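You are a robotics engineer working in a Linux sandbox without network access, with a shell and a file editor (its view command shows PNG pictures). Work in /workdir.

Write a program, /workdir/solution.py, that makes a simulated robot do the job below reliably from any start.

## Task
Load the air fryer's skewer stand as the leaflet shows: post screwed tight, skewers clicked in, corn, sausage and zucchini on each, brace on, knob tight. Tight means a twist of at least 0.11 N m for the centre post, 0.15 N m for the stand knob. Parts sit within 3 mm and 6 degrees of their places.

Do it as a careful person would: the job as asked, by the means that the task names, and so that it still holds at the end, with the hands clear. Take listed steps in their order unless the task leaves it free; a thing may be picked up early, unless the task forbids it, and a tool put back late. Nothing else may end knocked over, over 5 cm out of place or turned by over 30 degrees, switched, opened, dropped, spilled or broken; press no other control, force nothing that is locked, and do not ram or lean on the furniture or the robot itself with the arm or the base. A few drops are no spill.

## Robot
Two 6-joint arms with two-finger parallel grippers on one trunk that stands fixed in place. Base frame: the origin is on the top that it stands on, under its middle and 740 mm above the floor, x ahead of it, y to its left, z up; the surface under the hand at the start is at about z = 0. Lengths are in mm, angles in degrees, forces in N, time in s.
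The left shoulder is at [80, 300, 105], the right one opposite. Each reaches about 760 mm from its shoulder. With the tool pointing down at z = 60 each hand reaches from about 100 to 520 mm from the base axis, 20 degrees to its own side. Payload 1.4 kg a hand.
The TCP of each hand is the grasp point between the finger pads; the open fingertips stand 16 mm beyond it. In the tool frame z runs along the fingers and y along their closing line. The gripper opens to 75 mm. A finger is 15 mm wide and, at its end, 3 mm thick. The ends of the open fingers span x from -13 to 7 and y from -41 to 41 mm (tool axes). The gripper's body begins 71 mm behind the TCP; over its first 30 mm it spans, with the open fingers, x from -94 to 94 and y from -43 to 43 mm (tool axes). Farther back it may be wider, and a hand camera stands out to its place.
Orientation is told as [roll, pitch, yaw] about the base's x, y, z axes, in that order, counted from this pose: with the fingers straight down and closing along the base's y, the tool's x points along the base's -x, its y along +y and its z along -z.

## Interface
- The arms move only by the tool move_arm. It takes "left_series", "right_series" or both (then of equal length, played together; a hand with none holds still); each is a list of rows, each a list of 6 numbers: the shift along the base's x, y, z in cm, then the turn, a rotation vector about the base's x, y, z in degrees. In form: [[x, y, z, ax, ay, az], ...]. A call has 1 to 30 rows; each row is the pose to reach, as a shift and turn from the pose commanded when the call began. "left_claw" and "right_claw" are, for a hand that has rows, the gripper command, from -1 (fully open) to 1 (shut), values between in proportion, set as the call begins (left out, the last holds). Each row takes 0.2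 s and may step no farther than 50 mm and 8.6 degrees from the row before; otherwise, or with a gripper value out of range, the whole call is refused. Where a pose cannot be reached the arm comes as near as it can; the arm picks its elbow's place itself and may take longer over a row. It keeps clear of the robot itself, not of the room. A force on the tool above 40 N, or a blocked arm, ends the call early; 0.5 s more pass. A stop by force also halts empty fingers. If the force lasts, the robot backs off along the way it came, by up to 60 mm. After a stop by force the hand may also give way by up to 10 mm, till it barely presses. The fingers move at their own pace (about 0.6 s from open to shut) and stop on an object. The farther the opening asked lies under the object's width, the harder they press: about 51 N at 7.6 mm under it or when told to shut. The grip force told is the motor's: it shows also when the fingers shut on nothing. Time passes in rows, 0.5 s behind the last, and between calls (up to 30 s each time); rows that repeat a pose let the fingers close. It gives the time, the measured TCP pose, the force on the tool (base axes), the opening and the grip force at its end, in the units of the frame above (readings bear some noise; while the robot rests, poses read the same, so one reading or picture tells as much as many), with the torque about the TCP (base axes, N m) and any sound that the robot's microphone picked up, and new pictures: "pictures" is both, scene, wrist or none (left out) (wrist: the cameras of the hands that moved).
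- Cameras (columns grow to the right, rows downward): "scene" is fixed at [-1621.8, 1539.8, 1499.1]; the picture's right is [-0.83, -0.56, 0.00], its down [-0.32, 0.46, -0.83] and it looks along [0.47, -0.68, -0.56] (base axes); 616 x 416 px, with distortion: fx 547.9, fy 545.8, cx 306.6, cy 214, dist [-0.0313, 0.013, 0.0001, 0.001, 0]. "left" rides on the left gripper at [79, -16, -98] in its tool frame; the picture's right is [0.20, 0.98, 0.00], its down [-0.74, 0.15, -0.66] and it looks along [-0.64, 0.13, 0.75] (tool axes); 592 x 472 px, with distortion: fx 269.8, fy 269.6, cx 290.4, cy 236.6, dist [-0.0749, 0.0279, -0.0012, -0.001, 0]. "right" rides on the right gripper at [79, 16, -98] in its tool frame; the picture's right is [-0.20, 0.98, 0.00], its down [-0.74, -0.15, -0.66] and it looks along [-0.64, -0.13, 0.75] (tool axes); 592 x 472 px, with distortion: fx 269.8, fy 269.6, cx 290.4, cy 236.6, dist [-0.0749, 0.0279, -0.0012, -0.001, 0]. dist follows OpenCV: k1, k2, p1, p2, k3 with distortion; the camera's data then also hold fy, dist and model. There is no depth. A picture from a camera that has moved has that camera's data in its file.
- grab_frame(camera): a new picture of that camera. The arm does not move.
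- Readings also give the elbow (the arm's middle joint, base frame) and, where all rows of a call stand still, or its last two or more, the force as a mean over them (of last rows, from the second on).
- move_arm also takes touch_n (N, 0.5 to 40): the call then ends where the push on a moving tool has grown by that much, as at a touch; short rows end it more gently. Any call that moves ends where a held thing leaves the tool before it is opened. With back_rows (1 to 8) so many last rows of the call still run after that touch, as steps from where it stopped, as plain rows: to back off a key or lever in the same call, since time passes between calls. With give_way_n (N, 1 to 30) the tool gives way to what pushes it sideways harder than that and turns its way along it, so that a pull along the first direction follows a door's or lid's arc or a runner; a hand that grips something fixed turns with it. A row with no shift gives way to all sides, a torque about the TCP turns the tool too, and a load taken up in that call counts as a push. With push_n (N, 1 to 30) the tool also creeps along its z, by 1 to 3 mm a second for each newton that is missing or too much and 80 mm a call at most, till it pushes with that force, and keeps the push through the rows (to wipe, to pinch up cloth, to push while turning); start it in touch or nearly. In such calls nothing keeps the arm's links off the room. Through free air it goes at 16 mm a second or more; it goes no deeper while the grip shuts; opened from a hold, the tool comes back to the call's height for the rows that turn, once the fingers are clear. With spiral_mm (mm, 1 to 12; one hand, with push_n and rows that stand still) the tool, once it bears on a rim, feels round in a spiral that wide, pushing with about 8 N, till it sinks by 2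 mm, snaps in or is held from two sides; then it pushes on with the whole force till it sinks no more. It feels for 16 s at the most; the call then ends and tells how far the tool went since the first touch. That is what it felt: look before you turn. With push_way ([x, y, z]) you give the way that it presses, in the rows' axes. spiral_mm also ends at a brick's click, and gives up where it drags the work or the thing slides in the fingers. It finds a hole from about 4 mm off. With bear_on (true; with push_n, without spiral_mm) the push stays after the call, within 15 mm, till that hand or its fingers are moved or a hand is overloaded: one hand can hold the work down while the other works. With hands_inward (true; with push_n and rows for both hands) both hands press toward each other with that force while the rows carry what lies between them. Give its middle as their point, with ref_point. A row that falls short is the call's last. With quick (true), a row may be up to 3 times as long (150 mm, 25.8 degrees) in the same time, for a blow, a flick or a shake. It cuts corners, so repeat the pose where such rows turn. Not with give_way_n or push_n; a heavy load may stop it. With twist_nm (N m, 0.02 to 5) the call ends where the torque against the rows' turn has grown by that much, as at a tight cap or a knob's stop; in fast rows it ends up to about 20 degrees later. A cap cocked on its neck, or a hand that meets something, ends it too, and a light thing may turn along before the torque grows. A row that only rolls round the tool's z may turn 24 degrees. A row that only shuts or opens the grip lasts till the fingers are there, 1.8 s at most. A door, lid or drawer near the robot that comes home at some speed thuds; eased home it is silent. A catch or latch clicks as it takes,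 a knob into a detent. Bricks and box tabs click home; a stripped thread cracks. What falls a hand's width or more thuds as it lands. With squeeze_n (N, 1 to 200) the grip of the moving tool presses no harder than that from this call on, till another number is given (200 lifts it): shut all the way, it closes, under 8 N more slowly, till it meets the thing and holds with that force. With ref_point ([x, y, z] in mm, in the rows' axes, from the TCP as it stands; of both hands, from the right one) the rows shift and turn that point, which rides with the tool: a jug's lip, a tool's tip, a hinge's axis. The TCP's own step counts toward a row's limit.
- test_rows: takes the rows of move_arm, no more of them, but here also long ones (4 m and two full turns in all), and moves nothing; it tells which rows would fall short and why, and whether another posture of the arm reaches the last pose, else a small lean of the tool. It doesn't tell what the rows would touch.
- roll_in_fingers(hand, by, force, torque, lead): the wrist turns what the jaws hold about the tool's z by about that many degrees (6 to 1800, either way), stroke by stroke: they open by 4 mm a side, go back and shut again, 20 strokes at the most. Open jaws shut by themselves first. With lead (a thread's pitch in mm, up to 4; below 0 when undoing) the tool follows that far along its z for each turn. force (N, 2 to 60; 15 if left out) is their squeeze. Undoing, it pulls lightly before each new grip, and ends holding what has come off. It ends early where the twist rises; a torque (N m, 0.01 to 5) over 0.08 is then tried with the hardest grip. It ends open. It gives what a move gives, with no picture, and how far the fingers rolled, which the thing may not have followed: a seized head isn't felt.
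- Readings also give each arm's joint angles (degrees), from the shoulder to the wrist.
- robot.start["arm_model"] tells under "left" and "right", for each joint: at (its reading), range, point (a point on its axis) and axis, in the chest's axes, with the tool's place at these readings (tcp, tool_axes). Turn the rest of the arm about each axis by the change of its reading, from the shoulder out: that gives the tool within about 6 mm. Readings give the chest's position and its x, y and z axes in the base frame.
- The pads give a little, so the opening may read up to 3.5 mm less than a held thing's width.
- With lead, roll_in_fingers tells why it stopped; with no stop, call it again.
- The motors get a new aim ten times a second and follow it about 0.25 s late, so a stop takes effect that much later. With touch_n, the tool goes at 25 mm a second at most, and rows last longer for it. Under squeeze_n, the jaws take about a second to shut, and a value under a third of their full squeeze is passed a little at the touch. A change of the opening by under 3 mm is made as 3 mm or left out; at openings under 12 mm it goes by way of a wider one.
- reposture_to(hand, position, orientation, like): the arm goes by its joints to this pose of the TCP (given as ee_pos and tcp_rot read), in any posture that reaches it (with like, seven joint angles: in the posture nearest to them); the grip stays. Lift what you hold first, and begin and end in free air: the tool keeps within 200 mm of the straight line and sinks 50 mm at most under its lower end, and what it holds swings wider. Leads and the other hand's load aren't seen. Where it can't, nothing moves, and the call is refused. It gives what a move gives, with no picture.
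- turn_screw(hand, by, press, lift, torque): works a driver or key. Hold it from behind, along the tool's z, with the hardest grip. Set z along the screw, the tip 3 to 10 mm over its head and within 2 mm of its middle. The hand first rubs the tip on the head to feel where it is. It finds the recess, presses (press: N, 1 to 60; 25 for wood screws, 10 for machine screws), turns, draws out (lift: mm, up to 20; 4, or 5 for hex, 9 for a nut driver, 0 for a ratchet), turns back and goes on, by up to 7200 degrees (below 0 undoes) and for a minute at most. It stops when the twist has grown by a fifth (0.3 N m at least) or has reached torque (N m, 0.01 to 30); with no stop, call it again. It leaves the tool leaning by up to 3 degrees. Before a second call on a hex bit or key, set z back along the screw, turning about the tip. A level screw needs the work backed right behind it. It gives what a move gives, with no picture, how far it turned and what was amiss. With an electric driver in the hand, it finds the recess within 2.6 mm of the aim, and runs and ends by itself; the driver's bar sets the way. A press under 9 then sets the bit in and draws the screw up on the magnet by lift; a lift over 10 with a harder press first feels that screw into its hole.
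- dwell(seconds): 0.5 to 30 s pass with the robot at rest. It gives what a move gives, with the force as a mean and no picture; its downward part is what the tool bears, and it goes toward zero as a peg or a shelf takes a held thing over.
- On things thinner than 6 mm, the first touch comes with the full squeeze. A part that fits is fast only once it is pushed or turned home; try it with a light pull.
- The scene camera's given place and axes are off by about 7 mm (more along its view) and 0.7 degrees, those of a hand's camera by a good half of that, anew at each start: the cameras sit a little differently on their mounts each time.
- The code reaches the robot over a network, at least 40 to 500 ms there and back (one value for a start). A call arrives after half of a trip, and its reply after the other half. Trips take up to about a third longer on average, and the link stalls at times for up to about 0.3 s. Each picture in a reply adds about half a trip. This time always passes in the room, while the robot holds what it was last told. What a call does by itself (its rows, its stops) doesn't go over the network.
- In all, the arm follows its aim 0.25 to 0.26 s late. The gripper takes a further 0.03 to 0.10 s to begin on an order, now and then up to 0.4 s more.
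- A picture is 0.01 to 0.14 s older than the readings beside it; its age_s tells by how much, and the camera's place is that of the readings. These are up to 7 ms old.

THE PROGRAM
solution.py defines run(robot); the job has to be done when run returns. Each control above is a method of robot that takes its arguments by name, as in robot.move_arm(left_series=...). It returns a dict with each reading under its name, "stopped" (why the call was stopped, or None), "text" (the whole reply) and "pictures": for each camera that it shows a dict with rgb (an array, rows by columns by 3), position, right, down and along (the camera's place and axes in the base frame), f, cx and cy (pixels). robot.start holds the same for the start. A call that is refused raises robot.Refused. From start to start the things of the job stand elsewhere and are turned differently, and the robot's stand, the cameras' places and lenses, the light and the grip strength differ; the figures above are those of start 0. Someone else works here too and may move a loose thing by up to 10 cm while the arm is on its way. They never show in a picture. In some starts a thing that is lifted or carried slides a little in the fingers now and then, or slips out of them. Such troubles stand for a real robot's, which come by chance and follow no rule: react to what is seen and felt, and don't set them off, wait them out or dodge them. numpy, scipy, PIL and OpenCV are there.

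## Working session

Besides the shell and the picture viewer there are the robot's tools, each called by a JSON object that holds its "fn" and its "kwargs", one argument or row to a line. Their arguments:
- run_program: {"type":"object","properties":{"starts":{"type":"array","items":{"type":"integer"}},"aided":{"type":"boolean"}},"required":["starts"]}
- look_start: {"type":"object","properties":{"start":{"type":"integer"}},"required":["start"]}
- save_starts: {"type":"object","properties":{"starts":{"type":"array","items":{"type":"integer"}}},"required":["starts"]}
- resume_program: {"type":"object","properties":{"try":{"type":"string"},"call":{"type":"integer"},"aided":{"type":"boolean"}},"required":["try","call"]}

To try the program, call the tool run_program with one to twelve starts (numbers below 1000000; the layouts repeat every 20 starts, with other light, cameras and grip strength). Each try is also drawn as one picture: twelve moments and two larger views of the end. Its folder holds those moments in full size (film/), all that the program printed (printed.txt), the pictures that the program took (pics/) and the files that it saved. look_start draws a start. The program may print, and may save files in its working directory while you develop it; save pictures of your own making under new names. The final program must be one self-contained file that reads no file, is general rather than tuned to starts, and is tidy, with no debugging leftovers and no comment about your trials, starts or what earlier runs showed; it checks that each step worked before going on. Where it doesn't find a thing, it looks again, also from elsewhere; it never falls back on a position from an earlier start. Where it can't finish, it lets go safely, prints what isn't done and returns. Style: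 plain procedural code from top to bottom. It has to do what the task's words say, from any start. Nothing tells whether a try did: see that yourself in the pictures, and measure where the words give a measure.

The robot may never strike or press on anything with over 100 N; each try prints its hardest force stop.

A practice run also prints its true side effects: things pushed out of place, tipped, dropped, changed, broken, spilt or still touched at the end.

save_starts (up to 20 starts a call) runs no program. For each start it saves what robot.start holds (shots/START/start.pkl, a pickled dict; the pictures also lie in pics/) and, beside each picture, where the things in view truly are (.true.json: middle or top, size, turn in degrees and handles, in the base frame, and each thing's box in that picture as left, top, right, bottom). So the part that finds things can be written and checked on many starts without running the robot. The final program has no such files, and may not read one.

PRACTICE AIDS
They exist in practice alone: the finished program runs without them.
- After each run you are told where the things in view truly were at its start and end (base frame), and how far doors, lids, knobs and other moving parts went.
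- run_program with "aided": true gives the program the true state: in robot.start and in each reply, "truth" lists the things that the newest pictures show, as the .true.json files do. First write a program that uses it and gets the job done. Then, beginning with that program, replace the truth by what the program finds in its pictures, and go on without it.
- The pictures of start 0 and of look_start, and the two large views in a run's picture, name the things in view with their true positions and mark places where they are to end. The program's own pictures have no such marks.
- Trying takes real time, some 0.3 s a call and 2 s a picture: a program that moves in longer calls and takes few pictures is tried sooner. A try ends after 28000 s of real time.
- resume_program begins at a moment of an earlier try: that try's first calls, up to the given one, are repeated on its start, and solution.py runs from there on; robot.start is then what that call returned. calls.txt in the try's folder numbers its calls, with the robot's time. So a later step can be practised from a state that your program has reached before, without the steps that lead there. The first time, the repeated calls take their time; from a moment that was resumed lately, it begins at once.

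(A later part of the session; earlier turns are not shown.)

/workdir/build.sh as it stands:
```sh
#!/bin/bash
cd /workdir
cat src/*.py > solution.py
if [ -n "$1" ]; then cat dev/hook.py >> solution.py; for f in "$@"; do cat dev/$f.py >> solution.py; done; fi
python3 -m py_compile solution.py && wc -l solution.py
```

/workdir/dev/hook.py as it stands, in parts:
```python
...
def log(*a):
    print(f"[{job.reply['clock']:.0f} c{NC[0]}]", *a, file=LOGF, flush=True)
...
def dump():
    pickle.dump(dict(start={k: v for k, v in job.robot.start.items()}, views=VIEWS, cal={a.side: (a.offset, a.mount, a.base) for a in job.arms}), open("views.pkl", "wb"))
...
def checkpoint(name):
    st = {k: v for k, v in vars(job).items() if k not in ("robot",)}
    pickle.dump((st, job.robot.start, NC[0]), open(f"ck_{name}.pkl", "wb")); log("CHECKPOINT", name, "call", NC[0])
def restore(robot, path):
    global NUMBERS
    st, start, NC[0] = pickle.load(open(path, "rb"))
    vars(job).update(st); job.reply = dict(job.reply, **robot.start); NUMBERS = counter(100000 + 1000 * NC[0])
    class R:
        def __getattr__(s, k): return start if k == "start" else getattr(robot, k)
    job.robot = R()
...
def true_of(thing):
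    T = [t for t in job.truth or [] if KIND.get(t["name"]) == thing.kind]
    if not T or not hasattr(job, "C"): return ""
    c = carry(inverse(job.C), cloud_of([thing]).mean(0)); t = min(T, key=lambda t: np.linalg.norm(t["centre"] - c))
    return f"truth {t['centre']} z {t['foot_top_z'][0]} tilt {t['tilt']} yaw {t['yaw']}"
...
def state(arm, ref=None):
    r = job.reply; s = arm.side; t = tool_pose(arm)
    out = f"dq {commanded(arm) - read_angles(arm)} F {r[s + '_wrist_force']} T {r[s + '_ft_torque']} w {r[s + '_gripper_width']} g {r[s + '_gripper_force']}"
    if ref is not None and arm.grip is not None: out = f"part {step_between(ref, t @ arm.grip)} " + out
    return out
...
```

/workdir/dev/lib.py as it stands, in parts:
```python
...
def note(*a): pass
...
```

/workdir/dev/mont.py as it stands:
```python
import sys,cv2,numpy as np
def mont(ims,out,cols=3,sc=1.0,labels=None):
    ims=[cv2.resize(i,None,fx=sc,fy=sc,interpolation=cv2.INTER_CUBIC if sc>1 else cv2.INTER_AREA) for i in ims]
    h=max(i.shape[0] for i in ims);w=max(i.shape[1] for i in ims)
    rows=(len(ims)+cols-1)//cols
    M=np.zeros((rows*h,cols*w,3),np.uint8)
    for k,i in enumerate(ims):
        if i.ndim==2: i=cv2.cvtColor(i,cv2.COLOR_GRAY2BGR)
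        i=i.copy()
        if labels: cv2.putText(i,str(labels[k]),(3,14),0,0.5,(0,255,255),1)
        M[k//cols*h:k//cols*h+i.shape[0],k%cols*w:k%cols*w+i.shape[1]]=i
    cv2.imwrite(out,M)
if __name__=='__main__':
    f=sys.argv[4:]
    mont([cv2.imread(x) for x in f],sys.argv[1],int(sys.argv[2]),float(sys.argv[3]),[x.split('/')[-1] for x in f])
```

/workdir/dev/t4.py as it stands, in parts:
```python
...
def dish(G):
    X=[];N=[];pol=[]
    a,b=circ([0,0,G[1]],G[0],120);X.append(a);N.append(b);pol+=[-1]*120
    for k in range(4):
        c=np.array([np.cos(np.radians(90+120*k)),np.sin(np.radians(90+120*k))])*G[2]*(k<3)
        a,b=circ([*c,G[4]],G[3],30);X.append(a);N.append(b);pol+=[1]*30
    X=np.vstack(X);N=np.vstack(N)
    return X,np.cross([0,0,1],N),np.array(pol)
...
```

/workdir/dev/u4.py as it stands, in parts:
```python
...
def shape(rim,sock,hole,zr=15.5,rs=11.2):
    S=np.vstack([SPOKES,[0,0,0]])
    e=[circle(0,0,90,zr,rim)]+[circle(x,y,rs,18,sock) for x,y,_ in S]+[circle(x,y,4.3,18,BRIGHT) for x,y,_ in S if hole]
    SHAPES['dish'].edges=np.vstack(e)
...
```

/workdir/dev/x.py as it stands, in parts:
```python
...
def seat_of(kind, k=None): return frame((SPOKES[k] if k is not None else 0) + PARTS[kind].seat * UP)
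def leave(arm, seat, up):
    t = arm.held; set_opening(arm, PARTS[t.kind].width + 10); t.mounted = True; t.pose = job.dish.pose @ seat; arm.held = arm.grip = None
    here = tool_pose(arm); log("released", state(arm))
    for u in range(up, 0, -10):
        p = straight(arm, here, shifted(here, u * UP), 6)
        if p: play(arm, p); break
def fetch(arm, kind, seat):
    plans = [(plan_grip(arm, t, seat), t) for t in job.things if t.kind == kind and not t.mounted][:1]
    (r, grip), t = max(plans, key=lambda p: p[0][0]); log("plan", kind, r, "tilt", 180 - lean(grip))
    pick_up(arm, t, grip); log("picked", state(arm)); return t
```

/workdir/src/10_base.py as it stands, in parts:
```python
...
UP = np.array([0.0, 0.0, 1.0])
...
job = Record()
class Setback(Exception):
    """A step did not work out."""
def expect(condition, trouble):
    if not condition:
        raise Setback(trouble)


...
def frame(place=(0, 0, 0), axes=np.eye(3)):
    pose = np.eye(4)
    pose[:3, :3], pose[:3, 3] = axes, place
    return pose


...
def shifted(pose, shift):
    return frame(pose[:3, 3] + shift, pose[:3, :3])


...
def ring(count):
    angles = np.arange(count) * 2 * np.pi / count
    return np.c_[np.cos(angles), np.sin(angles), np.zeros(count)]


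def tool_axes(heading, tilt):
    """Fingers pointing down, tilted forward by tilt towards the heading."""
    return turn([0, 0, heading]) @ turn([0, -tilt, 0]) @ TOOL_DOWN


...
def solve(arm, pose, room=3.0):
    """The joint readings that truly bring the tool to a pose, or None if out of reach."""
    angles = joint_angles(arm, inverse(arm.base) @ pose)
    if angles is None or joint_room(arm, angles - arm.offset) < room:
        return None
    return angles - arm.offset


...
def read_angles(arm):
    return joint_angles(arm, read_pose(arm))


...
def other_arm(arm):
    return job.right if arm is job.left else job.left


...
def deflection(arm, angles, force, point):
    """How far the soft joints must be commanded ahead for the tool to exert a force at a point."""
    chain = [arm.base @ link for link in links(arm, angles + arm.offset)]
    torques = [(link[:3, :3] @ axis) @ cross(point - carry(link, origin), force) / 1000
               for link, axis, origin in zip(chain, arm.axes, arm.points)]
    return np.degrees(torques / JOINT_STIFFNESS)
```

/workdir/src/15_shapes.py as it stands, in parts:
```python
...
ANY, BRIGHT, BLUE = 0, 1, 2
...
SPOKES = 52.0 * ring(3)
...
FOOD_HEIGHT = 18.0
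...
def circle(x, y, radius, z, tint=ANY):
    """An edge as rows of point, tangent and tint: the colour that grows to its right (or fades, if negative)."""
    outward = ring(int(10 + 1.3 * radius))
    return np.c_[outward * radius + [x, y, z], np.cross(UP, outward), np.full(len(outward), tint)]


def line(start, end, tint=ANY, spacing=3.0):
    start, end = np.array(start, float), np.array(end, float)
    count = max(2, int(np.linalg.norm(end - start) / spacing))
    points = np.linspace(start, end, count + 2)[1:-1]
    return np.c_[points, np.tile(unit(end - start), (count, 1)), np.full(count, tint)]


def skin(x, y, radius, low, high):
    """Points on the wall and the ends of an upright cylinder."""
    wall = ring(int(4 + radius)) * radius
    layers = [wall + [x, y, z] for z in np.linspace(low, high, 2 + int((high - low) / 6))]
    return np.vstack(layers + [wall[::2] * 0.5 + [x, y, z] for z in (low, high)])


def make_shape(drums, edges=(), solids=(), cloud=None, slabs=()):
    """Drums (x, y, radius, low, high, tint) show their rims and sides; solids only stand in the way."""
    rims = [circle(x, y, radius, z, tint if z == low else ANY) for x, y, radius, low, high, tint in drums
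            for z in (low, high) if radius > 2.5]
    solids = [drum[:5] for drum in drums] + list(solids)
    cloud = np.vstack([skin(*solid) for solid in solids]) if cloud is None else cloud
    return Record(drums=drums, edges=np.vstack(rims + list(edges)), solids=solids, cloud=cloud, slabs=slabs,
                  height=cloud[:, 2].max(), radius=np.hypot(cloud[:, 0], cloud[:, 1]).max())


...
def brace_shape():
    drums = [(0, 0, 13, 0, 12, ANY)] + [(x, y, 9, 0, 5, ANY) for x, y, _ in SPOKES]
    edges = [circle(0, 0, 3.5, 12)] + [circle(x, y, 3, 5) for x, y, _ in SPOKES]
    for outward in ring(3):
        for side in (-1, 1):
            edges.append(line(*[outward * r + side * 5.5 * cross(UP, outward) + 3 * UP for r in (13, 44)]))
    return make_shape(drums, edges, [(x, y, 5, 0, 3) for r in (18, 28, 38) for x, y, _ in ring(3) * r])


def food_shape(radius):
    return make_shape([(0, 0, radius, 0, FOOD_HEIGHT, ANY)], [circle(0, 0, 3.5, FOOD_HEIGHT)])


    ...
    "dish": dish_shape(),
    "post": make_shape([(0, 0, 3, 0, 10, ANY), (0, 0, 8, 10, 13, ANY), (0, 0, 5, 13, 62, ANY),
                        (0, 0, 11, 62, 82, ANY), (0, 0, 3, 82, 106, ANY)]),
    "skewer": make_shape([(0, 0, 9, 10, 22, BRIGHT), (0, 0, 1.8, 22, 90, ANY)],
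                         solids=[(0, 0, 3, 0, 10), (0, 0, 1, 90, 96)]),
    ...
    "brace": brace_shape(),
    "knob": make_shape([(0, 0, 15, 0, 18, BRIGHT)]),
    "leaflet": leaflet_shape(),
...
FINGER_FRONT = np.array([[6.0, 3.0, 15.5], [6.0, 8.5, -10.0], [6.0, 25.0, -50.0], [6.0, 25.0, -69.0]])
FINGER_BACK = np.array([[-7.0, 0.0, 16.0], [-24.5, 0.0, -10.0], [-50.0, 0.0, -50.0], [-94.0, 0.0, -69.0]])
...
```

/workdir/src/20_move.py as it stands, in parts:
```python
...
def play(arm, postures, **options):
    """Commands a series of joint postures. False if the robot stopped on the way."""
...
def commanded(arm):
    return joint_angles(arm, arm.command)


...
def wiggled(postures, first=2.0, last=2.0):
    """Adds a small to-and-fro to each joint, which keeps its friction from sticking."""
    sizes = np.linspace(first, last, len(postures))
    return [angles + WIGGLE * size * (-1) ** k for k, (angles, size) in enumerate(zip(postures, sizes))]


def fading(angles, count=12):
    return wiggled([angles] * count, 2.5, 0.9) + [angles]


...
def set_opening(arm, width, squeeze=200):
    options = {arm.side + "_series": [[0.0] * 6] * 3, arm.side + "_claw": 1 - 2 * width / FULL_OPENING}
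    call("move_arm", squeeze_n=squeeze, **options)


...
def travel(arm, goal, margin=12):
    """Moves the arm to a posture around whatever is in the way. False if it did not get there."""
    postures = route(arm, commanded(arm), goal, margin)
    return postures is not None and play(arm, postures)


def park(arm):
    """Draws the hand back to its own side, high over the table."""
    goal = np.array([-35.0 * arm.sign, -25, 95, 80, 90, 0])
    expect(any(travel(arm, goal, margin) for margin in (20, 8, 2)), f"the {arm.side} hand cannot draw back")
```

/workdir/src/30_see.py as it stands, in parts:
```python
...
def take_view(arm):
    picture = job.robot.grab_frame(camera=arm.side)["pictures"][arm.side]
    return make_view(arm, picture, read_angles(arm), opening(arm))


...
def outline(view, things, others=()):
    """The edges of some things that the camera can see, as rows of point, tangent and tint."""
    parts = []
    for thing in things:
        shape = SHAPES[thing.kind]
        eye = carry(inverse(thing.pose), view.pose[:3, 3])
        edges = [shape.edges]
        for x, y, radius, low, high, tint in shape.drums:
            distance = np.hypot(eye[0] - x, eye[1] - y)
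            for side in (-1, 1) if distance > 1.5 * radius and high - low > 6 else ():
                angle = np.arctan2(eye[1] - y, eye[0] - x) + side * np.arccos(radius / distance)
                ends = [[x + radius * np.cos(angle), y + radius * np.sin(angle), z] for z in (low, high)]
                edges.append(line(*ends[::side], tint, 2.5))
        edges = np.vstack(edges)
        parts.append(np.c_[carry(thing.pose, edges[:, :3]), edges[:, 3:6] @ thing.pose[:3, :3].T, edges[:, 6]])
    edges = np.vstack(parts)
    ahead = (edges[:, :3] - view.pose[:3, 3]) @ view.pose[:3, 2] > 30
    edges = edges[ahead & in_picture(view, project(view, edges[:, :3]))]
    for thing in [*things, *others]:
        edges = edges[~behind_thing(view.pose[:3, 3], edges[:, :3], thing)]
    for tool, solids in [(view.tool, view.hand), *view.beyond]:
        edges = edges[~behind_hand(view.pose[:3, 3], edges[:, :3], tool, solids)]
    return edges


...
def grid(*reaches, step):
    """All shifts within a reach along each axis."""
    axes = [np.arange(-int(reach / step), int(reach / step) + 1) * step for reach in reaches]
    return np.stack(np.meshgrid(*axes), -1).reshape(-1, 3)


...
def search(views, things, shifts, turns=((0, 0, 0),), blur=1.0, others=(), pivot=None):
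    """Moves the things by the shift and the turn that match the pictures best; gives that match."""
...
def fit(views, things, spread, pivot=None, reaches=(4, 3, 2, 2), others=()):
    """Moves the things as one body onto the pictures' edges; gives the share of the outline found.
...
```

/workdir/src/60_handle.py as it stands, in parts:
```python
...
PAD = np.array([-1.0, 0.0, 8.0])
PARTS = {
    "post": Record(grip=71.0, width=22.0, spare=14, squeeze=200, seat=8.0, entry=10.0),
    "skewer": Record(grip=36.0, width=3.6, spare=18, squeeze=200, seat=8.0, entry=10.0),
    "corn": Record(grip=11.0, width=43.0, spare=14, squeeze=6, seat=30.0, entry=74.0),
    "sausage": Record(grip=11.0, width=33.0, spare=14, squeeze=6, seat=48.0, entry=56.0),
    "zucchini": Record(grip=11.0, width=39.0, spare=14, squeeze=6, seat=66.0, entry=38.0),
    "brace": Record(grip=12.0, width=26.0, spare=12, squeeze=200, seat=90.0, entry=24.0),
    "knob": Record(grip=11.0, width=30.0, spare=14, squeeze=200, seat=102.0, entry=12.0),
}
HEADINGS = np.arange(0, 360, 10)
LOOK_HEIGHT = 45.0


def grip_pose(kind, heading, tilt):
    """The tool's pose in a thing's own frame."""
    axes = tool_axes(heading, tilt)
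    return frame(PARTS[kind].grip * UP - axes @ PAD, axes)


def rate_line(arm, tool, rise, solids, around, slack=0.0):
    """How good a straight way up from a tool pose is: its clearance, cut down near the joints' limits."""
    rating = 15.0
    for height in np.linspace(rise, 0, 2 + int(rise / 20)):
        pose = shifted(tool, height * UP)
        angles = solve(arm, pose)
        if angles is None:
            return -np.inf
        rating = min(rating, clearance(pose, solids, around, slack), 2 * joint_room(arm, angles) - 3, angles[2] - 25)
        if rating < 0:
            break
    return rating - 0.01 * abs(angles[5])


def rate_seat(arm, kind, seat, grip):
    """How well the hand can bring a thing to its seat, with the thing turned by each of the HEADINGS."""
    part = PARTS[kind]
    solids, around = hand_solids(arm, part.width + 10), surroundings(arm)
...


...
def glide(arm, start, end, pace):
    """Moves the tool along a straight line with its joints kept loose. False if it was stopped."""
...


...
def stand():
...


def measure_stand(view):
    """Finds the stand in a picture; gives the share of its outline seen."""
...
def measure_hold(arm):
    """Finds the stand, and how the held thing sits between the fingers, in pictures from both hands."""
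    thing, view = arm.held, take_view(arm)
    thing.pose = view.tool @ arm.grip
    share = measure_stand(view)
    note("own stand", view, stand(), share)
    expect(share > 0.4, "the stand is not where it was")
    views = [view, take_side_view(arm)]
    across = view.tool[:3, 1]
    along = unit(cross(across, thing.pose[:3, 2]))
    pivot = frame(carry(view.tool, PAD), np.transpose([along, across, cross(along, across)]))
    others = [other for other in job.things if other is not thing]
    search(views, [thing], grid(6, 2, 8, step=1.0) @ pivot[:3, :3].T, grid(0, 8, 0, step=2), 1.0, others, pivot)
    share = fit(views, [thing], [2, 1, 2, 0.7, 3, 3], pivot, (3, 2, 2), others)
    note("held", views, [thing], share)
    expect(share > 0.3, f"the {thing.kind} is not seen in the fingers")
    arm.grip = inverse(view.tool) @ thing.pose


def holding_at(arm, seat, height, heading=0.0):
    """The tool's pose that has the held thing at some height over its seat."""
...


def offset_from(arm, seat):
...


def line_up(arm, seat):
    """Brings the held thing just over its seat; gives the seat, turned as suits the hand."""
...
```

```bash
cd /workdir; cat > dev/sub.py <<'E'
def sub(path, old, new):
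    path=path if path.startswith('/') else '/workdir/'+path
    s=open(path).read(); assert s.count(old)==1,(path,old,s.count(old))
    open(path,'w').write(s.replace(old,new))
def between(path, a, b, new):
    path=path if path.startswith('/') else '/workdir/'+path
    s=open(path).read(); i=s.index(a); j=s.index(b,i+1) if b else len(s)
    open(path,'w').write(s[:i]+new+s[j:])
E
python3 - <<'E'
exec(open('/workdir/dev/sub.py').read())
p='src/15_shapes.py'
sub(p,'''def make_shape(drums, edges=(), solids=(), cloud=None, slabs=()):
    """Drums (x, y, radius, low, high, tint) show their rims and sides; solids only stand in the way."""
    rims = [circle(x, y, radius, z, tint if z == low else ANY) for x, y, radius, low, high, tint in drums
            for z in (low, high) if radius > 2.5]
    solids = [drum[:5] for drum in drums] + list(solids)
    cloud = np.vstack([skin(*solid) for solid in solids]) if cloud is None else cloud
    return Record(drums=drums, edges=np.vstack(rims + list(edges)), solids=solids, cloud=cloud, slabs=slabs,
                  height=cloud[:, 2].max(), radius=np.hypot(cloud[:, 0], cloud[:, 1]).max())
''','''def make_shape(drums, edges=(), solids=(), cloud=None, slabs=()):
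    """Drums (x, y, radius, low, high, bevel) show their rims and sides; solids only stand in the way."""
    cores = [(x, y, radius - bevel, low + bevel, high - bevel) for x, y, radius, low, high, bevel in drums]
    rims = [circle(x, y, radius, z) for x, y, radius, low, high in cores for z in (low, high) if radius > 2.5]
    cloud = np.vstack([skin(*solid[:5]) for solid in [*drums, *solids]]) if cloud is None else cloud
    return Record(drums=drums, edges=np.vstack(rims + list(edges)), solids=cores + list(solids), cloud=cloud,
                  slabs=slabs, height=cloud[:, 2].max(), radius=np.hypot(cloud[:, 0], cloud[:, 1]).max())
''')
sub(p,'drums = [(0, 0, 13, 0, 12, ANY)] + [(x, y, 9, 0, 5, ANY) for x, y, _ in SPOKES]','drums = [(0, 0, 13, 0, 12, 0.3)] + [(x, y, 9, 0, 5, 0.3) for x, y, _ in SPOKES]')
sub(p,'[(0, 0, radius, 0, FOOD_HEIGHT, ANY)]','[(0, 0, radius, 0, FOOD_HEIGHT, 0.7)]')
sub(p,'''[(0, 0, 3, 0, 10, ANY), (0, 0, 8, 10, 13, ANY), (0, 0, 5, 13, 62, ANY),
                        (0, 0, 11, 62, 82, ANY), (0, 0, 3, 82, 106, ANY)]),''','''[(0, 0, 3, 0, 10, 0), (0, 0, 8, 10, 13, 0.3), (0, 0, 5, 13, 62, 0),
                        (0, 0, 11, 62, 82, 0.3), (0, 0, 3, 82, 106, 0)]),''')
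sub(p,'[(0, 0, 9, 10, 22, BRIGHT), (0, 0, 1.8, 22, 90, ANY)]','[(0, 0, 9, 10, 22, 0.7), (0, 0, 1.8, 22, 90, 0)]')
sub(p,'[(0, 0, 15, 0, 18, BRIGHT)]','[(0, 0, 15, 0, 18, 0.7)]')
p='src/30_see.py'
sub(p,'for x, y, radius, low, high, tint in shape.drums:','for x, y, radius, low, high, bevel in shape.drums:')
sub(p,'''for z in (low, high)]
                edges.append(line(*ends[::side], tint, 2.5))''','''for z in (low + bevel, high - bevel)]
                edges.append(line(*ends, spacing=2.5))''')
p='src/60_handle.py'
between(p,'PARTS = {','def rate_line','''PARTS = {
    "post": Record(tip=62.0, width=22.0, spare=14, squeeze=200, sway=3.0, seat=8.0, entry=10.0),
    "skewer": Record(tip=27.0, width=3.6, spare=18, squeeze=200, sway=0.2, seat=8.0, entry=10.0),
    "corn": Record(tip=4.0, width=43.0, spare=14, squeeze=6, sway=1.0, seat=30.0, entry=74.0),
    "sausage": Record(tip=4.0, width=33.0, spare=14, squeeze=6, sway=1.0, seat=48.0, entry=56.0),
    "zucchini": Record(tip=4.0, width=39.0, spare=14, squeeze=6, sway=1.0, seat=66.0, entry=38.0),
    "brace": Record(tip=4.5, width=26.0, spare=12, squeeze=200, sway=3.0, seat=90.0, entry=24.0),
    "knob": Record(tip=4.0, width=30.0, spare=14, squeeze=200, sway=0.5, seat=102.0, entry=12.0),
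}
HEADINGS = np.arange(0, 360, 10)
LOOK_HEIGHT = 45.0


def grip_pose(kind, heading, tilt):
    """The tool's pose in a thing's own frame."""
    axes = tool_axes(heading, tilt)
    lowest = min(axes[2] @ (corner - PAD) for corner in (FINGER_FRONT[0] * [1, 0, 1], FINGER_BACK[0]))
    return frame((PARTS[kind].tip - lowest) * UP - axes @ PAD, axes)


''')
sub(p,'''    search(views, [thing], grid(6, 2, 8, step=1.0) @ pivot[:3, :3].T, grid(0, 8, 0, step=2), 1.0, others, pivot)
    share = fit(views, [thing], [2, 1, 2, 0.7, 3, 3], pivot, (3, 2, 2), others)
''','''    sway = PARTS[thing.kind].sway
    search(views, [thing], grid(5, 2, 7, step=1.0) @ pivot[:3, :3].T, grid(0, 2 * sway, 0, step=2), 1.0, others, pivot)
    share = fit(views, [thing], [2, 1, 2, sway / 3, sway, 3], pivot, (3, 2, 2), others)
''')
E
cat > src/70_mount.py <<'E'


# ---------------------------------------------------------------- seating things

def lower(arm, seat, start, end, pace):
    """Lets the held thing down over its seat; gives the height that it came to."""
    glide(arm, holding_at(arm, seat, start), holding_at(arm, seat, end), pace)
    return offset_from(arm, seat)[2]


def enter(arm, seat):
    """Lowers the lined-up thing into its hole or on to its pin, feeling round if it stands on the rim."""
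    entry = PARTS[arm.held.kind].entry
    height = lower(arm, seat, entry + 6, entry - 9, 0.8)
    log("enter", offset_from(arm, seat), state(arm))
    if height > entry - 3:
        pressing = holding_at(arm, seat, entry - 9)
        shifts = np.tile(ring(10), (3, 1)) * np.minimum(np.linspace(1, 6, 30), np.linspace(30, 0, 30))[:, None]
        postures = [solve(arm, shifted(pressing, shift), 0.5) for shift in shifts]
        expect(all(angles is not None for angles in postures), f"the {arm.side} arm cannot reach that far")
        play(arm, wiggled(postures[:-1], 2.3, 2.3) + postures[-1:])
        height = offset_from(arm, seat)[2]
        log("felt", offset_from(arm, seat), state(arm))
    return height < entry - 3


def click(arm, seat):
    """Presses the skewer straight down, harder and harder, until it snaps in."""
    resting = solve(arm, holding_at(arm, seat, 0), 0.5)
    for force in (8, 14, 20, 25, 30, 34, 38):
        pressing = resting + deflection(arm, resting, -force * UP, (job.dish.pose @ seat)[:3, 3])
        moved = play(arm, wiggled(np.linspace(commanded(arm), pressing, 5)[1:], 2.3, 2.0) + [pressing])
        log("push", force, offset_from(arm, seat), state(arm))
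        clicked = "heard" in job.reply
        if clicked or not moved:
            break
    play(arm, list(np.linspace(commanded(arm), resting, 4)[1:]) + fading(resting, 4))
    return clicked


def twist_lag(arm):
    return abs(commanded(arm)[5] - read_angles(arm)[5])


def screw(arm, seat):
    """Turns the held thing clockwise, stroke by stroke, until the wrist feels it tight."""
    part = PARTS[arm.held.kind]
    free = rate_seat(arm, arm.held.kind, seat, arm.grip) > 0
    first, last = 10.0 * np.argmin([*free[1:4], False]), -10.0 * np.argmin([*free[:-11:-1], False])
    heading, turned, height = 0.0, 0.0, offset_from(arm, seat)[2]
    log("strokes", first, last)

    def swing(start, end, height, pace):
        headings = np.linspace(start, end, 2 + int(abs(end - start) / pace))[1:]
        postures = [solve(arm, holding_at(arm, seat, height, heading), 0.5) for heading in headings]
        expect(all(angles is not None for angles in postures), f"the {arm.side} arm cannot turn that far")
        return postures

    while turned < 14 * 360:
        met = not play(arm, swing(heading, last, height - 6, 6), twist_nm=0.12) or twist_lag(arm) > 1.4
        turned += heading - offset_from(arm, seat)[5]
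        heading = offset_from(arm, seat)[5]
        log("turn", met, round(turned), offset_from(arm, seat), state(arm))
        for _ in range(10 * met):
            if heading < last + 3:
                break
            play(arm, swing(heading, heading - 3, height - 6, 1.5))
            heading = offset_from(arm, seat)[5]
            log("more", offset_from(arm, seat), state(arm))
            if twist_lag(arm) > 2.1:
                play(arm, swing(heading, heading, height, 6))
                return True
        if heading < last + 15:
            height = np.clip(offset_from(arm, seat)[2], 0, height)
            play(arm, swing(heading, heading, height, 6))
            set_opening(arm, part.width + 10)
            back = swing(heading, first, height, 7)
            play(arm, back + fading(back[-1], 4))
            set_opening(arm, 0)
            heading = first
    return False
E
cat > dev/e5.py <<'E'
def do(arm, kind, k):
    seat = seat_of(kind, k); name = f"{kind}{k}"; fetch(arm, kind, seat); checkpoint(f"picked_{name}")
    seat = line_up(arm, seat); job.seat = seat; checkpoint(f"hover_{name}"); log("settled", state(arm, job.dish.pose @ seat))
    finish(arm, kind, seat); checkpoint(f"done_{name}"); log("real", time.time() - T0)
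def finish(arm, kind, seat):
    if not enter(arm, seat): measure_hold(arm); log("missed", offset_from(arm, seat)); raise Setback("missed")
    if kind == "skewer": log("click", click(arm, seat))
    elif kind in ("post", "knob"): log("screw", screw(arm, seat))
    else: lower(arm, seat, PARTS[kind].entry - 9, 6, 3); lower(arm, seat, 6, -5, 1.5); log("down", offset_from(arm, seat), state(arm))
    t = arm.held; leave(arm, seat, int(PARTS[kind].entry + 20 + 50 * (kind in ("skewer",)) + 20 * (kind == "post")))
    v = take_view(arm); note("after", v, stand(), measure_stand(v)); log(true_of(t))
T0 = time.time()
def run(robot):
  try:
    restore(robot, "/workdir/runs/011_start28/ck_cal.pkl")
    do(job.left, "post", None)
    for k in range(3): do(job.left, "skewer", k)
    for k in range(1): do(job.right, "corn", k)
  except Setback as e: log("SETBACK", e); print(e)
  finally:
    dump()
E
./build.sh x e5; sed -n 60,68p runs/011_start28/calls.txt
```

```text
1348 solution.py
60 151.2 s grab_frame
61 153.5 s move_arm
62 153.7 s grab_frame
63 156.1 s move_arm
64 156.2 s grab_frame
65 159.4 s move_arm
66 165.5 s move_arm
67 165.7 s grab_frame
68 168.4 s move_arm
```

```bash
cd /workdir; python3 - <<'E'
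exec(open('/workdir/dev/sub.py').read())
sub('src/70_mount.py','''    part = PARTS[arm.held.kind]
    free =''','''    part = PARTS[arm.held.kind]
    park(other_arm(arm))
    free =''')
sub('src/20_move.py','''    expect(any(travel(arm, goal, margin) for margin in (20, 8, 2)), f"the {arm.side} hand cannot draw back")
''','''    if np.abs(commanded(arm) - goal).max() > 1:
        expect(any(travel(arm, goal, margin) for margin in (20, 8, 2)), f"the {arm.side} hand cannot draw back")
''')
sub('dev/x.py','''def fetch(arm, kind, seat):
''','''def fetch(arm, kind, seat):
    park(other_arm(arm))
''')
E
./build.sh x e5
```

```text
1351 solution.py
```

{"fn": "resume_program", "kwargs": {
  "try": "011_start28",
  "call": 64,
  "aided": true
}}

```text
start 28: the program ran to its end; ended at 684 s after 196 calls; force stops 0; side effects: none; picture: runs/012_start28/film.png
truly, at the start (base frame, mm): drip dish middle [295.0, -15.0, 9.0], turned -79.0 degrees; corn wheel middle [258.0, -189.0, 19.0], turned -84.0 degrees; corn wheel middle [340.0, -410.0, 9.0], turned 11.0 degrees; corn wheel middle [316.0, -260.0, 19.0], turned 83.0 degrees; sausage piece middle [327.0, -188.0, 19.0], turned 53.0 degrees; sausage piece middle [388.0, -248.0, 19.0], turned 10.0 degrees; zucchini round middle [255.0, -261.0, 19.0], turned -70.0 degrees; zucchini round middle [327.0, -331.0, 19.0], turned 113.0 degrees; zucchini round middle [394.0, -189.0, 19.0], turned 172.0 degrees; three-armed brace middle [262.0, 296.0, 16.0], turned -6.0 degrees; centre post middle [370.0, 159.0, 66.0], turned -90.0 degrees; skewer middle [370.0, 291.0, 61.0], turned -90.0 degrees; skewer middle [370.0, 247.0, 61.0], turned -90.0 degrees; skewer middle [370.0, 203.0, 61.0], turned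 -90.0 degrees; vegetable board middle [325.0, -260.0, 5.0], turned -90.0 degrees; skewer board middle [320.0, 225.0, 12.0], turned -90.0 degrees
truly, at the end (base frame, mm): drip dish middle [296.0, -15.0, 9.0], turned -79.0 degrees; corn wheel middle [348.0, -5.0, 39.0], turned -36.0 degrees; corn wheel middle [340.0, -410.0, 9.0], turned 11.0 degrees; corn wheel middle [316.0, -260.0, 19.0], turned 83.0 degrees; sausage piece middle [165.0, -347.0, 9.0], turned 139.0 degrees; sausage piece middle [327.0, -188.0, 19.0], turned 53.0 degrees; sausage piece middle [388.0, -248.0, 19.0], turned 10.0 degrees; zucchini round middle [255.0, -261.0, 19.0], turned -70.0 degrees; zucchini round middle [327.0, -331.0, 19.0], turned 113.0 degrees; zucchini round middle [394.0, -189.0, 19.0], turned 172.0 degrees; three-armed brace middle [262.0, 296.0, 16.0], turned -6.0 degrees; centre post middle [296.0, -15.0, 61.0], turned -101.0 degrees; skewer middle [347.0, -5.0, 56.0], turned -156.0 degrees; skewer middle [262.0, 24.0, 56.0], turned -31.0 degrees; skewer middle [278.0, -64.0, 56.0], turned -169.0 degrees; stand knob middle [285.0, 163.0, 19.0], turned 90.0 degrees
```

```bash
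cd /workdir; cut -c1-250 runs/012_start28/log.txt | sed 's/truth \[29[56].0, -15.0, 9.0\].*//'
```

```text
[156 c64] plan post 15.079236143480253 tilt 9.999999999999972
[162 c67] seen post 0.63 [369.06 154.24  12.99] lean 0.3 h -1.1 truth [370.0, 159.0, 66.0] z 13.0 tilt 0 yaw -90.0
[177 c73] picked dq [-0.02 -0.14 -0.79  0.24 -0.17 -0.01] F [-2.6, 1.5, -4.0] T [-0.02, -0.02, -0.01] w 21.0 g 54.8
[177 c73] CHECKPOINT picked_postNone call 73
[189 c77] own stand dish 0.94 [289.27 -20.39  -0.16] lean 0.0 h 9.2 
[189 c78] side stand dish 0.84 [286.84 -21.2    1.27] lean 0.2 h 10.0 
[189 c78] held post 0.6 [287.16 -19.31  38.84] lean 0.7 h -20.6 truth [293.0, -13.0, 91.0] z 38.0 tilt 1 yaw -109.0
[189 c78] offset [-2.38  0.24 30.99 -0.24 -0.69  0.2 ] change [-1.03  1.93  1.66 -0.14  0.78  0.62]
[200 c82] own stand dish 0.9 [290.29 -19.05   0.2 ] lean 0.0 h 9.6 
[200 c83] side stand dish 0.83 [286.57 -22.02   1.02] lean 0.2 h 10.1 
[200 c83] held post 0.55 [291.02 -19.84  23.66] lean 0.2 h -20.4 truth [297.0, -16.0, 76.0] z 23.0 tilt 0 yaw -110.0
[200 c83] offset [ 0.97 -0.49 15.46  0.09 -0.15 -0.03] change [-0.71  1.64  0.08  0.11  0.07 -0.4 ]
[205 c84] CHECKPOINT hover_postNone call 84
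[205 c84] settled part [ 0.16  0.28 15.26  0.18  0.06 -0.21] dq [-0.01 -0.06  0.04 -0.02 -0.03  0.06] F [1.5, -2.4, 0.5] T [0.01, 0.02, 0.07] w 20.9 g 55.4
[209 c85] enter [-0.81 -1.85  5.63 -0.3  -0.27 -0.2 ] dq [-0.21  0.47  0.36 -0.44  0.11 -0.03] F [2.7, -2.2, 2.5] T [0.28, 0.04, -0.07] w 20.9 g 54.7
[220 c87] strokes 30.0 -100.0
[225 c88] turn False 99 [ -1.25  -1.61   5.37  -1.08  -0.03 -99.36] dq [ 0.31 -0.24  1.68 -1.59  0.9  -0.4 ] F [-0.2, -1.7, 2.0] T [-0.02, -0.36, 0.11] w 20.9 g 54.6
[241 c93] turn False 229 [ -1.74  -3.78   7.78  -1.42  -0.51 -99.15] dq [ 0.26  0.02  1.94 -1.73  1.27 -0.69] F [0.3, -0.4, 1.1] T [-0.02, 0.08, 0.1] w 20.7 g 54.8
[256 c98] turn False 358 [ -2.1   -4.11   8.89  -1.42  -0.67 -99.03] dq [ 0.22  0.23  1.87 -1.72  1.3  -0.86] F [0.9, -2.2, 3.0] T [0.1, 0.06, 0.07] w 20.6 g 55.1
[272 c103] turn False 487 [ -1.49  -3.21   6.67  -1.25  -0.35 -99.05] dq [ 0.24 -0.09  1.83 -1.6   1.09 -0.8 ] F [0.1, -0.6, 4.0] T [0.06, 0.01, 0.07] w 20.9 g 54.6
[286 c108] turn False 616 [ -1.38  -1.37   6.28  -1.16  -0.12 -98.96] dq [ 0.39 -0.11  1.77 -1.71  0.97 -0.73] F [-2.2, 0.9, 0.8] T [0.09, 0.01, 0.08] w 20.8 g 55.7
[302 c113] turn False 745 [ -1.73  -3.81   6.68  -1.49  -0.43 -99.06] dq [ 0.29 -0.11  1.87 -1.62  1.32 -0.75] F [1.2, -1.4, 0.9] T [0.19, 0.06, 0.1] w 20.5 g 54.9
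[317 c118] turn False 874 [ -1.82  -2.9    6.35  -1.16  -0.11 -99.16] dq [ 0.17 -0.23  1.97 -1.79  0.97 -0.75] F [0.7, -1.7, 1.4] T [0.14, 0.01, 0.13] w 20.8 g 54.5
[332 c123] turn False 1003 [ -1.6   -2.35   7.68  -1.09  -0.36 -98.93] dq [ 0.25  0.11  1.76 -1.68  0.95 -0.9 ] F [1.0, 0.5, 1.0] T [0.07, 0.19, 0.07] w 20.8 g 55.5
[348 c128] turn False 1131 [ -1.59  -2.71   7.77  -1.16  -0.28 -98.75] dq [ 0.24 -0.05  2.03 -1.83  0.98 -1.1 ] F [1.2, -1.3, 3.2] T [0.1, 0.06, 0.11] w 20.5 g 55.0
[363 c133] turn False 1261 [ -1.43  -2.33   7.28  -1.17  -0.27 -99.24] dq [ 0.29 -0.05  1.91 -1.81  1.02 -0.54] F [-4.0, 3.9, -0.2] T [0.07, 0.0, 0.04] w 20.5 g 55.2
[378 c138] turn False 1390 [ -1.69  -1.92   6.26  -0.92  -0.04 -99.04] dq [ 0.16 -0.13  1.79 -1.7   0.73 -0.86] F [-1.3, 1.5, 0.3] T [0.02, 0.0, 0.06] w 20.8 g 55.5
[391 c143]   !! move_arm stopped in row 8 (left hand): the torque grew by the amount asked; the commanded pose is now the measured one {'stopped in row 8 (left hand)': 'the torque grew by the amount asked; the commanded pose is now the measured one'}
[391 c143] turn True 1432 [ -2.06  -0.82   6.93  -0.57   0.01 -12.65] dq [0. 0. 0. 0. 0. 0.] F [-0.9, 0.8, -0.6] T [-0.09, 0.04, -0.1] w 20.7 g 54.8
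[392 c144] more [ -2.39  -1.38   6.71  -0.56   0.03 -13.75] dq [ 0.06  0.66  0.68 -1.22  0.23 -1.9 ] F [0.3, -1.1, 3.0] T [0.11, 0.03, 0.19] w 20.7 g 55.0
[393 c145] more [ -2.52  -1.91   7.01  -0.48  -0.16 -14.94] dq [-0.11  0.79  0.57 -1.1   0.06 -1.96] F [2.0, -4.0, 4.9] T [0.26, 0.11, 0.22] w 20.7 g 54.8
[394 c146] more [ -2.52  -1.6    6.81  -0.48  -0.15 -15.54] dq [-0.05  0.81  0.48 -1.07 -0.02 -2.48] F [-1.5, -0.2, 2.6] T [0.19, 0.04, 0.21] w 20.7 g 55.1
[395 c147] screw True
[397 c148] released dq [-0.04  0.71 -0.68  0.26  0.21 -0.4 ] F [0.0, 0.7, 0.2] T [-0.02, 0.05, 0.0] w 31.7 g 0.1
[399 c150] after dish 0.83 [289.01 -20.2   -0.5 ] lean 0.1 h 9.3 
[399 c150] truth [296.0, -15.0, 61.0] z 8.0 tilt 0 yaw -101.0
[399 c150] CHECKPOINT done_postNone call 150
[399 c150] real 459.6328122615814
[399 c150] plan skewer 16.065516059224215 tilt 9.999999999999972
[408 c153] seen skewer 0.67 [372.15 289.16  13.23] lean 0.2 h -1.1 truth [370.0, 291.0, 61.0] z 13.0 tilt 0 yaw -90.0
[421 c158] picked dq [-0.16 -0.46 -0.4   0.31 -0.26 -0.4 ] F [-2.5, 0.1, -2.1] T [0.0, -0.07, 0.0] w 2.8 g 55.1
[421 c158] CHECKPOINT picked_skewer0 call 158
[431 c161] own stand dish 0.71 [289.16 -20.38   0.35] lean 0.0 h 9.3 
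[431 c162] side stand dish 0.82 [289.72 -20.44   0.91] lean 0.3 h 9.4 
[431 c162] held skewer 0.62 [338.06  -6.22  36.72] lean 0.4 h -70.1 truth [344.0, 0.0, 85.0] z 37.0 tilt 1 yaw -155.0
[431 c162] offset [-6.2  -0.37 28.36 -0.04  0.38  0.58] change [-2.77 -0.27  1.35  0.06 -0.11 -0.09]
[439 c165] own stand dish 0.7 [289.39 -20.09   0.49] lean 0.0 h 9.3 
[439 c166] side stand dish 0.8 [289.39 -20.47   0.91] lean 0.3 h 9.4 
[439 c166] held skewer 0.56 [340.53 -11.5   24.41] lean 0.1 h -70.7 truth [346.0, -5.0, 72.0] z 24.0 tilt 1 yaw -156.0
[439 c166] offset [-0.24 -0.11 15.94 -0.08 -0.06  0.  ] change [-0.13  0.2  -0.04  0.01  0.03 -0.01]
[444 c167] CHECKPOINT hover_skewer0 call 167
[444 c167] settled part [-0.36  0.01 16.14 -0.05  0.16 -0.16] dq [ 0.   -0.04  0.07 -0.08  0.    0.05] F [-0.3, -0.1, -0.7] T [0.04, 0.04, -0.03] w 2.8 g 54.9
[448 c168] enter [-0.35 -0.35  2.94  0.16 -0.23 -0.2 ] dq [-0.05  0.5  -0.35  0.14 -0.02  0.16] F [-1.6, 2.6, -1.5] T [0.0, 0.0, -0.01] w 2.8 g 55.0
[450 c169] push 8 [-0.76 -0.36 -0.66 -0.03  0.03 -0.18] dq [0.04 2.43 1.05 0.15 0.35 0.17] F [1.2, -0.5, 8.9] T [0.09, 0.03, 0.0] w 2.8 g 55.4
[451 c170]   !! move_arm None {'heard': 'snap'} []
[451 c170] push 14 [-0.55 -0.37 -2.36  0.33  0.01 -0.35] dq [-0.11  4.24  1.59  0.7   0.26  0.21] F [-1.6, 1.8, 11.7] T [0.14, 0.11, -0.02] w 2.8 g 54.9
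[454 c171] click True
[455 c172] released dq [-0.15  0.1  -0.23  0.25 -0.32 -0.06] F [-0.3, 0.1, 1.1] T [0.05, 0.02, 0.01] w 13.8 g 0.1
[459 c174] after dish 0.75 [288.55 -19.51  -0.5 ] lean 0.3 h 9.3 
[459 c174] truth [347.0, -5.0, 56.0] z 8.0 tilt 0 yaw -156.0
[459 c174] CHECKPOINT done_skewer0 call 174
[459 c174] real 548.6381785869598
[464 c175] plan skewer 14.919776171252648 tilt 19.99999999999997
[472 c178] seen skewer 0.66 [369.14 241.1   13.15] lean 0.1 h -1.1 truth [370.0, 247.0, 61.0] z 13.0 tilt 0 yaw -90.0
[485 c183] picked dq [-0.15 -0.62 -0.24  0.19 -0.19  0.03] F [-2.2, 0.8, -1.9] T [0.0, -0.05, 0.04] w 2.9 g 55.1
[485 c183] CHECKPOINT picked_skewer1 call 183
[492 c186] own stand dish 0.89 [290.2  -20.62   0.06] lean 0.1 h 9.5 
[492 c187] side stand dish 0.79 [290.73 -22.01  -0.08] lean 0.1 h 9.8 
[492 c187] held skewer 0.63 [256.08  20.63  45.49] lean 0.5 h 59.2 truth [261.0, 26.0, 93.0] z 45.0 tilt 1 yaw -30.0
[492 c187] offset [ 0.38  1.45 37.48 -0.28  0.37 -0.25] change [-1.    0.09  1.76  0.01 -0.31 -0.11]
[504 c191] own stand dish 0.89 [289.72 -21.29   0.14] lean 0.1 h 9.5 
[504 c192] side stand dish 0.82 [290.4  -21.86  -0.29] lean 0.2 h 10.0 
[504 c192] held skewer 0.6 [256.27  19.61  23.98] lean 0.1 h 59.4 truth [261.0, 25.0, 72.0] z 24.0 tilt 0 yaw -30.0
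[504 c192] offset [ 0.44  0.69 15.91 -0.05 -0.06 -0.07] change [-0.11 -0.9  -0.3  -0.02 -0.04  0.04]
[509 c193] CHECKPOINT hover_skewer1 call 193
[509 c193] settled part [ 0.46 -0.28 16.32 -0.22  0.09 -0.11] dq [ 0.03  0.07 -0.07  0.07  0.02  0.06] F [0.6, 0.2, -0.5] T [0.01, 0.02, -0.02] w 2.9 g 55.2
[513 c194] enter [-0.09 -1.42  8.64 -0.58  0.29 -0.15] dq [ 0.14  0.83  0.73 -0.91  0.13  0.25] F [-1.4, 2.5, 3.2] T [0.01, 0.07, -0.04] w 2.9 g 55.6
[520 c195] felt [ 0.54 -0.5   1.08  0.23 -0.14  0.14] dq [ 0.1  -0.31  0.42 -0.39 -0.04 -0.02] F [0.8, -2.3, 1.8] T [0.07, 0.03, 0.04] w 2.9 g 54.7
[522 c196] push 8 [ 1.21  0.33  0.12 -0.15 -0.03 -0.17] dq [ 0.16  2.15  1.29  2.23 -0.03  0.31] F [-1.4, 1.0, 7.5] T [-0.05, -0.07, 0.0] w 2.9 g 54.8
[523 c197] push 14 [ 0.5   1.42 -0.71  0.11 -0.2  -0.23] dq [-0.05  3.32  2.63  3.57 -0.18  0.17] F [-0.3, 1.8, 12.4] T [-0.06, -0.07, -0.03] w 2.9 g 54.6
[525 c198]   !! move_arm None {'heard': 'snap'} []
[525 c198] push 20 [ 1.28  3.22 -2.73  0.56 -0.43  0.11] dq [-0.07  4.49  3.73  4.95 -0.37 -0.18] F [-0.5, 0.1, 18.2] T [0.14, -0.06, -0.03] w 2.9 g 54.5
[527 c199] click True
[529 c200] released dq [-0.03 -0.02 -0.01 -0.06 -0.21 -0.13] F [0.8, 0.4, 0.1] T [0.08, 0.04, 0.03] w 13.9 g 0.0
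[532 c202] after dish 0.84 [289.77 -21.24   0.4 ] lean 0.1 h 9.3 
[532 c202] truth [262.0, 24.0, 56.0] z 8.0 tilt 0 yaw -31.0
[532 c202] CHECKPOINT done_skewer1 call 202
[532 c202] real 661.7081544399261
[534 c203] plan skewer 17.76911582537338 tilt 9.999999999999972
[540 c206] seen skewer 0.69 [370.16 198.75  13.09] lean 0.3 h -1.1 truth [370.0, 203.0, 61.0] z 13.0 tilt 0 yaw -90.0
[556 c212] picked dq [ 0.08 -0.2  -0.43  0.32 -0.26  0.02] F [-0.3, 0.2, -1.5] T [0.0, -0.08, 0.05] w 2.6 g 55.2
[556 c212] CHECKPOINT picked_skewer2 call 212
[568 c216] own stand dish 0.76 [288.26 -21.2   -0.07] lean 0.2 h 9.2 
[568 c217] side stand dish 0.77 [287.92 -21.49  -1.78] lean 0.3 h 10.3 
[568 c217] held skewer 0.48 [274.04 -70.6   48.63] lean 0.9 h -80.5 truth [282.0, -63.0, 96.0] z 47.0 tilt 1 yaw -169.0
[568 c217] offset [ 1.35  3.94 40.74  0.42 -0.93  0.31] change [ 0.78 -1.    2.94  0.12  0.24 -0.05]
[580 c221] own stand dish 0.73 [288.53 -20.52   0.23] lean 0.1 h 9.3 
[580 c222] side stand dish 0.79 [287.56 -21.93  -1.71] lean 0.3 h 9.9 
[580 c222] held skewer 0.68 [268.91 -68.73  23.  ] lean 0.1 h -80.8 truth [277.0, -64.0, 71.0] z 23.0 tilt 0 yaw -169.0
[580 c222] offset [-0.65 -1.17 14.79  0.04 -0.02 -0.07] change [-0.44  0.34 -1.35 -0.03 -0.03 -0.04]
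[591 c225] CHECKPOINT hover_skewer2 call 225
[591 c225] settled part [ 1.98  0.03 15.69 -0.04 -0.22 -0.09] dq [-0.01 -0.07  0.09  0.04  0.04  0.01] F [-1.1, 0.6, -0.6] T [0.0, 0.01, 0.0] w 2.6 g 54.5
[596 c226] enter [-0.58  0.87  2.23 -0.04 -0.22 -0.19] dq [ 0.19  0.33 -0.25  0.09  0.18  0.35] F [0.0, -0.1, -0.1] T [-0.04, 0.02, -0.05] w 2.6 g 55.3
[597 c227] push 8 [-0.77 -0.06 -0.17  0.26 -0.3  -0.24] dq [-0.01  2.96  0.36  0.8  -0.28  0.21] F [-0.6, -0.3, 6.8] T [-0.02, 0.0, -0.02] w 2.6 g 54.9
[599 c228] push 14 [-0.65 -1.36 -1.2   0.05 -0.21 -0.38] dq [-0.07  4.57  1.42  0.8  -0.26  0.22] F [-2.6, 4.8, 11.3] T [-0.07, -0.06, -0.04] w 2.6 g 54.7
[601 c229]   !! move_arm None {'heard': 'snap'} []
[601 c229] push 20 [-0.89 -0.2  -2.7  -0.25 -0.13 -0.22] dq [ 0.24  6.    2.66  0.77 -0.12  0.31] F [-0.8, 0.4, 17.5] T [0.02, -0.05, -0.01] w 2.6 g 55.6
[603 c230] click True
[604 c231] released dq [ 0.27  0.14 -0.27  0.28  0.25  0.24] F [-0.9, -0.1, -0.2] T [-0.02, 0.0, 0.03] w 13.6 g 0.1
[608 c233] after dish 0.71 [289.37 -19.26  -0.52] lean 0.2 h 9.3 
[608 c233] truth [278.0, -64.0, 56.0] z 8.0 tilt 0 yaw -169.0
[608 c233] CHECKPOINT done_skewer2 call 233
[608 c233] real 778.5272042751312
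[614 c234] plan corn 12.591175752098762 tilt 9.999999999999972
[619 c237] seen corn 0.78 [ 250.27 -196.14    9.73] lean 0.0 h 4.9 truth [258.0, -189.0, 19.0] z 10.0 tilt 0 yaw -84.0
[632 c242] picked dq [-0.03 -0.75 -0.42  0.28  0.04 -0.08] F [-1.6, -0.9, -3.0] T [-0.01, -0.05, 0.02] w 43.5 g 8.4
[632 c242] CHECKPOINT picked_corn0 call 242
[643 c245] own stand dish 0.7 [288.74 -20.77  -0.1 ] lean 0.1 h 9.9 
[643 c246] side stand dish 0.82 [287.71 -21.43  -0.08] lean 0.1 h 9.4 
[643 c246] held corn 0.67 [339.87 -14.51 125.63] lean 1.6 h 48.6 truth [347.0, -8.0, 133.0] z 124.0 tilt 1 yaw -37.0
[643 c246] offset [-2.   -1.9  95.63  0.04  1.67 -1.33] change [ 0.42  0.47 -0.49  0.22 -2.05 -0.52]
[655 c250] own stand dish 0.69 [290.13 -21.51  -0.12] lean 0.1 h 9.6 
[655 c251] side stand dish 0.83 [287.75 -21.58   0.01] lean 0.0 h 9.3 
[655 c251] held corn 0.64 [339.31 -12.28 108.07] lean 0.2 h 49.7 truth [345.0, -5.0, 116.0] z 106.0 tilt 2 yaw -36.0
[655 c251] offset [-0.75  1.81 78.09  0.02  0.31  0.12] change [-0.05 -1.81 -0.05  0.05  0.02  0.33]
[667 c254] CHECKPOINT hover_corn0 call 254
[667 c254] settled part [ 0.28 -0.41 81.26  0.04 -0.08  0.12] dq [ 0.02 -0.01  0.11 -0.07  0.03  0.06] F [-0.5, -0.1, -0.9] T [-0.01, 0.0, -0.01] w 43.5 g 8.3
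[672 c255] enter [ 0.15  0.35 64.14  0.03 -0.08  0.12] dq [-0.04  0.08 -0.32  0.32  0.05  0.07] F [0.7, 0.2, -0.2] T [0.02, 0.01, 0.02] w 43.5 g 7.2
[678 c257] down [ 0.68 -0.53  1.62 -0.1  -0.32 -0.4 ] dq [ 0.05  0.44  0.86 -0.96 -0.15 -0.33] F [-2.0, -1.8, 1.1] T [-0.06, 0.02, -0.07] w 43.5 g 7.5
[680 c258] released dq [ 0.02  0.5   0.72 -0.58 -0.24 -0.36] F [0.7, 0.2, 0.6] T [-0.07, 0.04, 0.01] w 53.4 g 0.1
[684 c260] after dish 0.66 [290.14 -22.19   0.86] lean 0.6 h 9.9 
[684 c260] truth [348.0, -5.0, 39.0] z 30.0 tilt 0 yaw -36.0
[684 c260] CHECKPOINT done_corn0 call 260
[684 c260] real 873.4727327823639
```

```bash
cd /workdir/runs/012_start28; python3 ../../dev/mont.py /tmp/m.png 4 0.8 s0237_seen.jpg s0245_held.jpg s0246_held.jpg s0250_held.jpg s0251_held.jpg s0250_own_stand.jpg s0251_side_stand.jpg s0260_after.jpg s0082_held.jpg s0083_held.jpg s0221_held.jpg s0222_held.jpg
```

```text
(no output)
```

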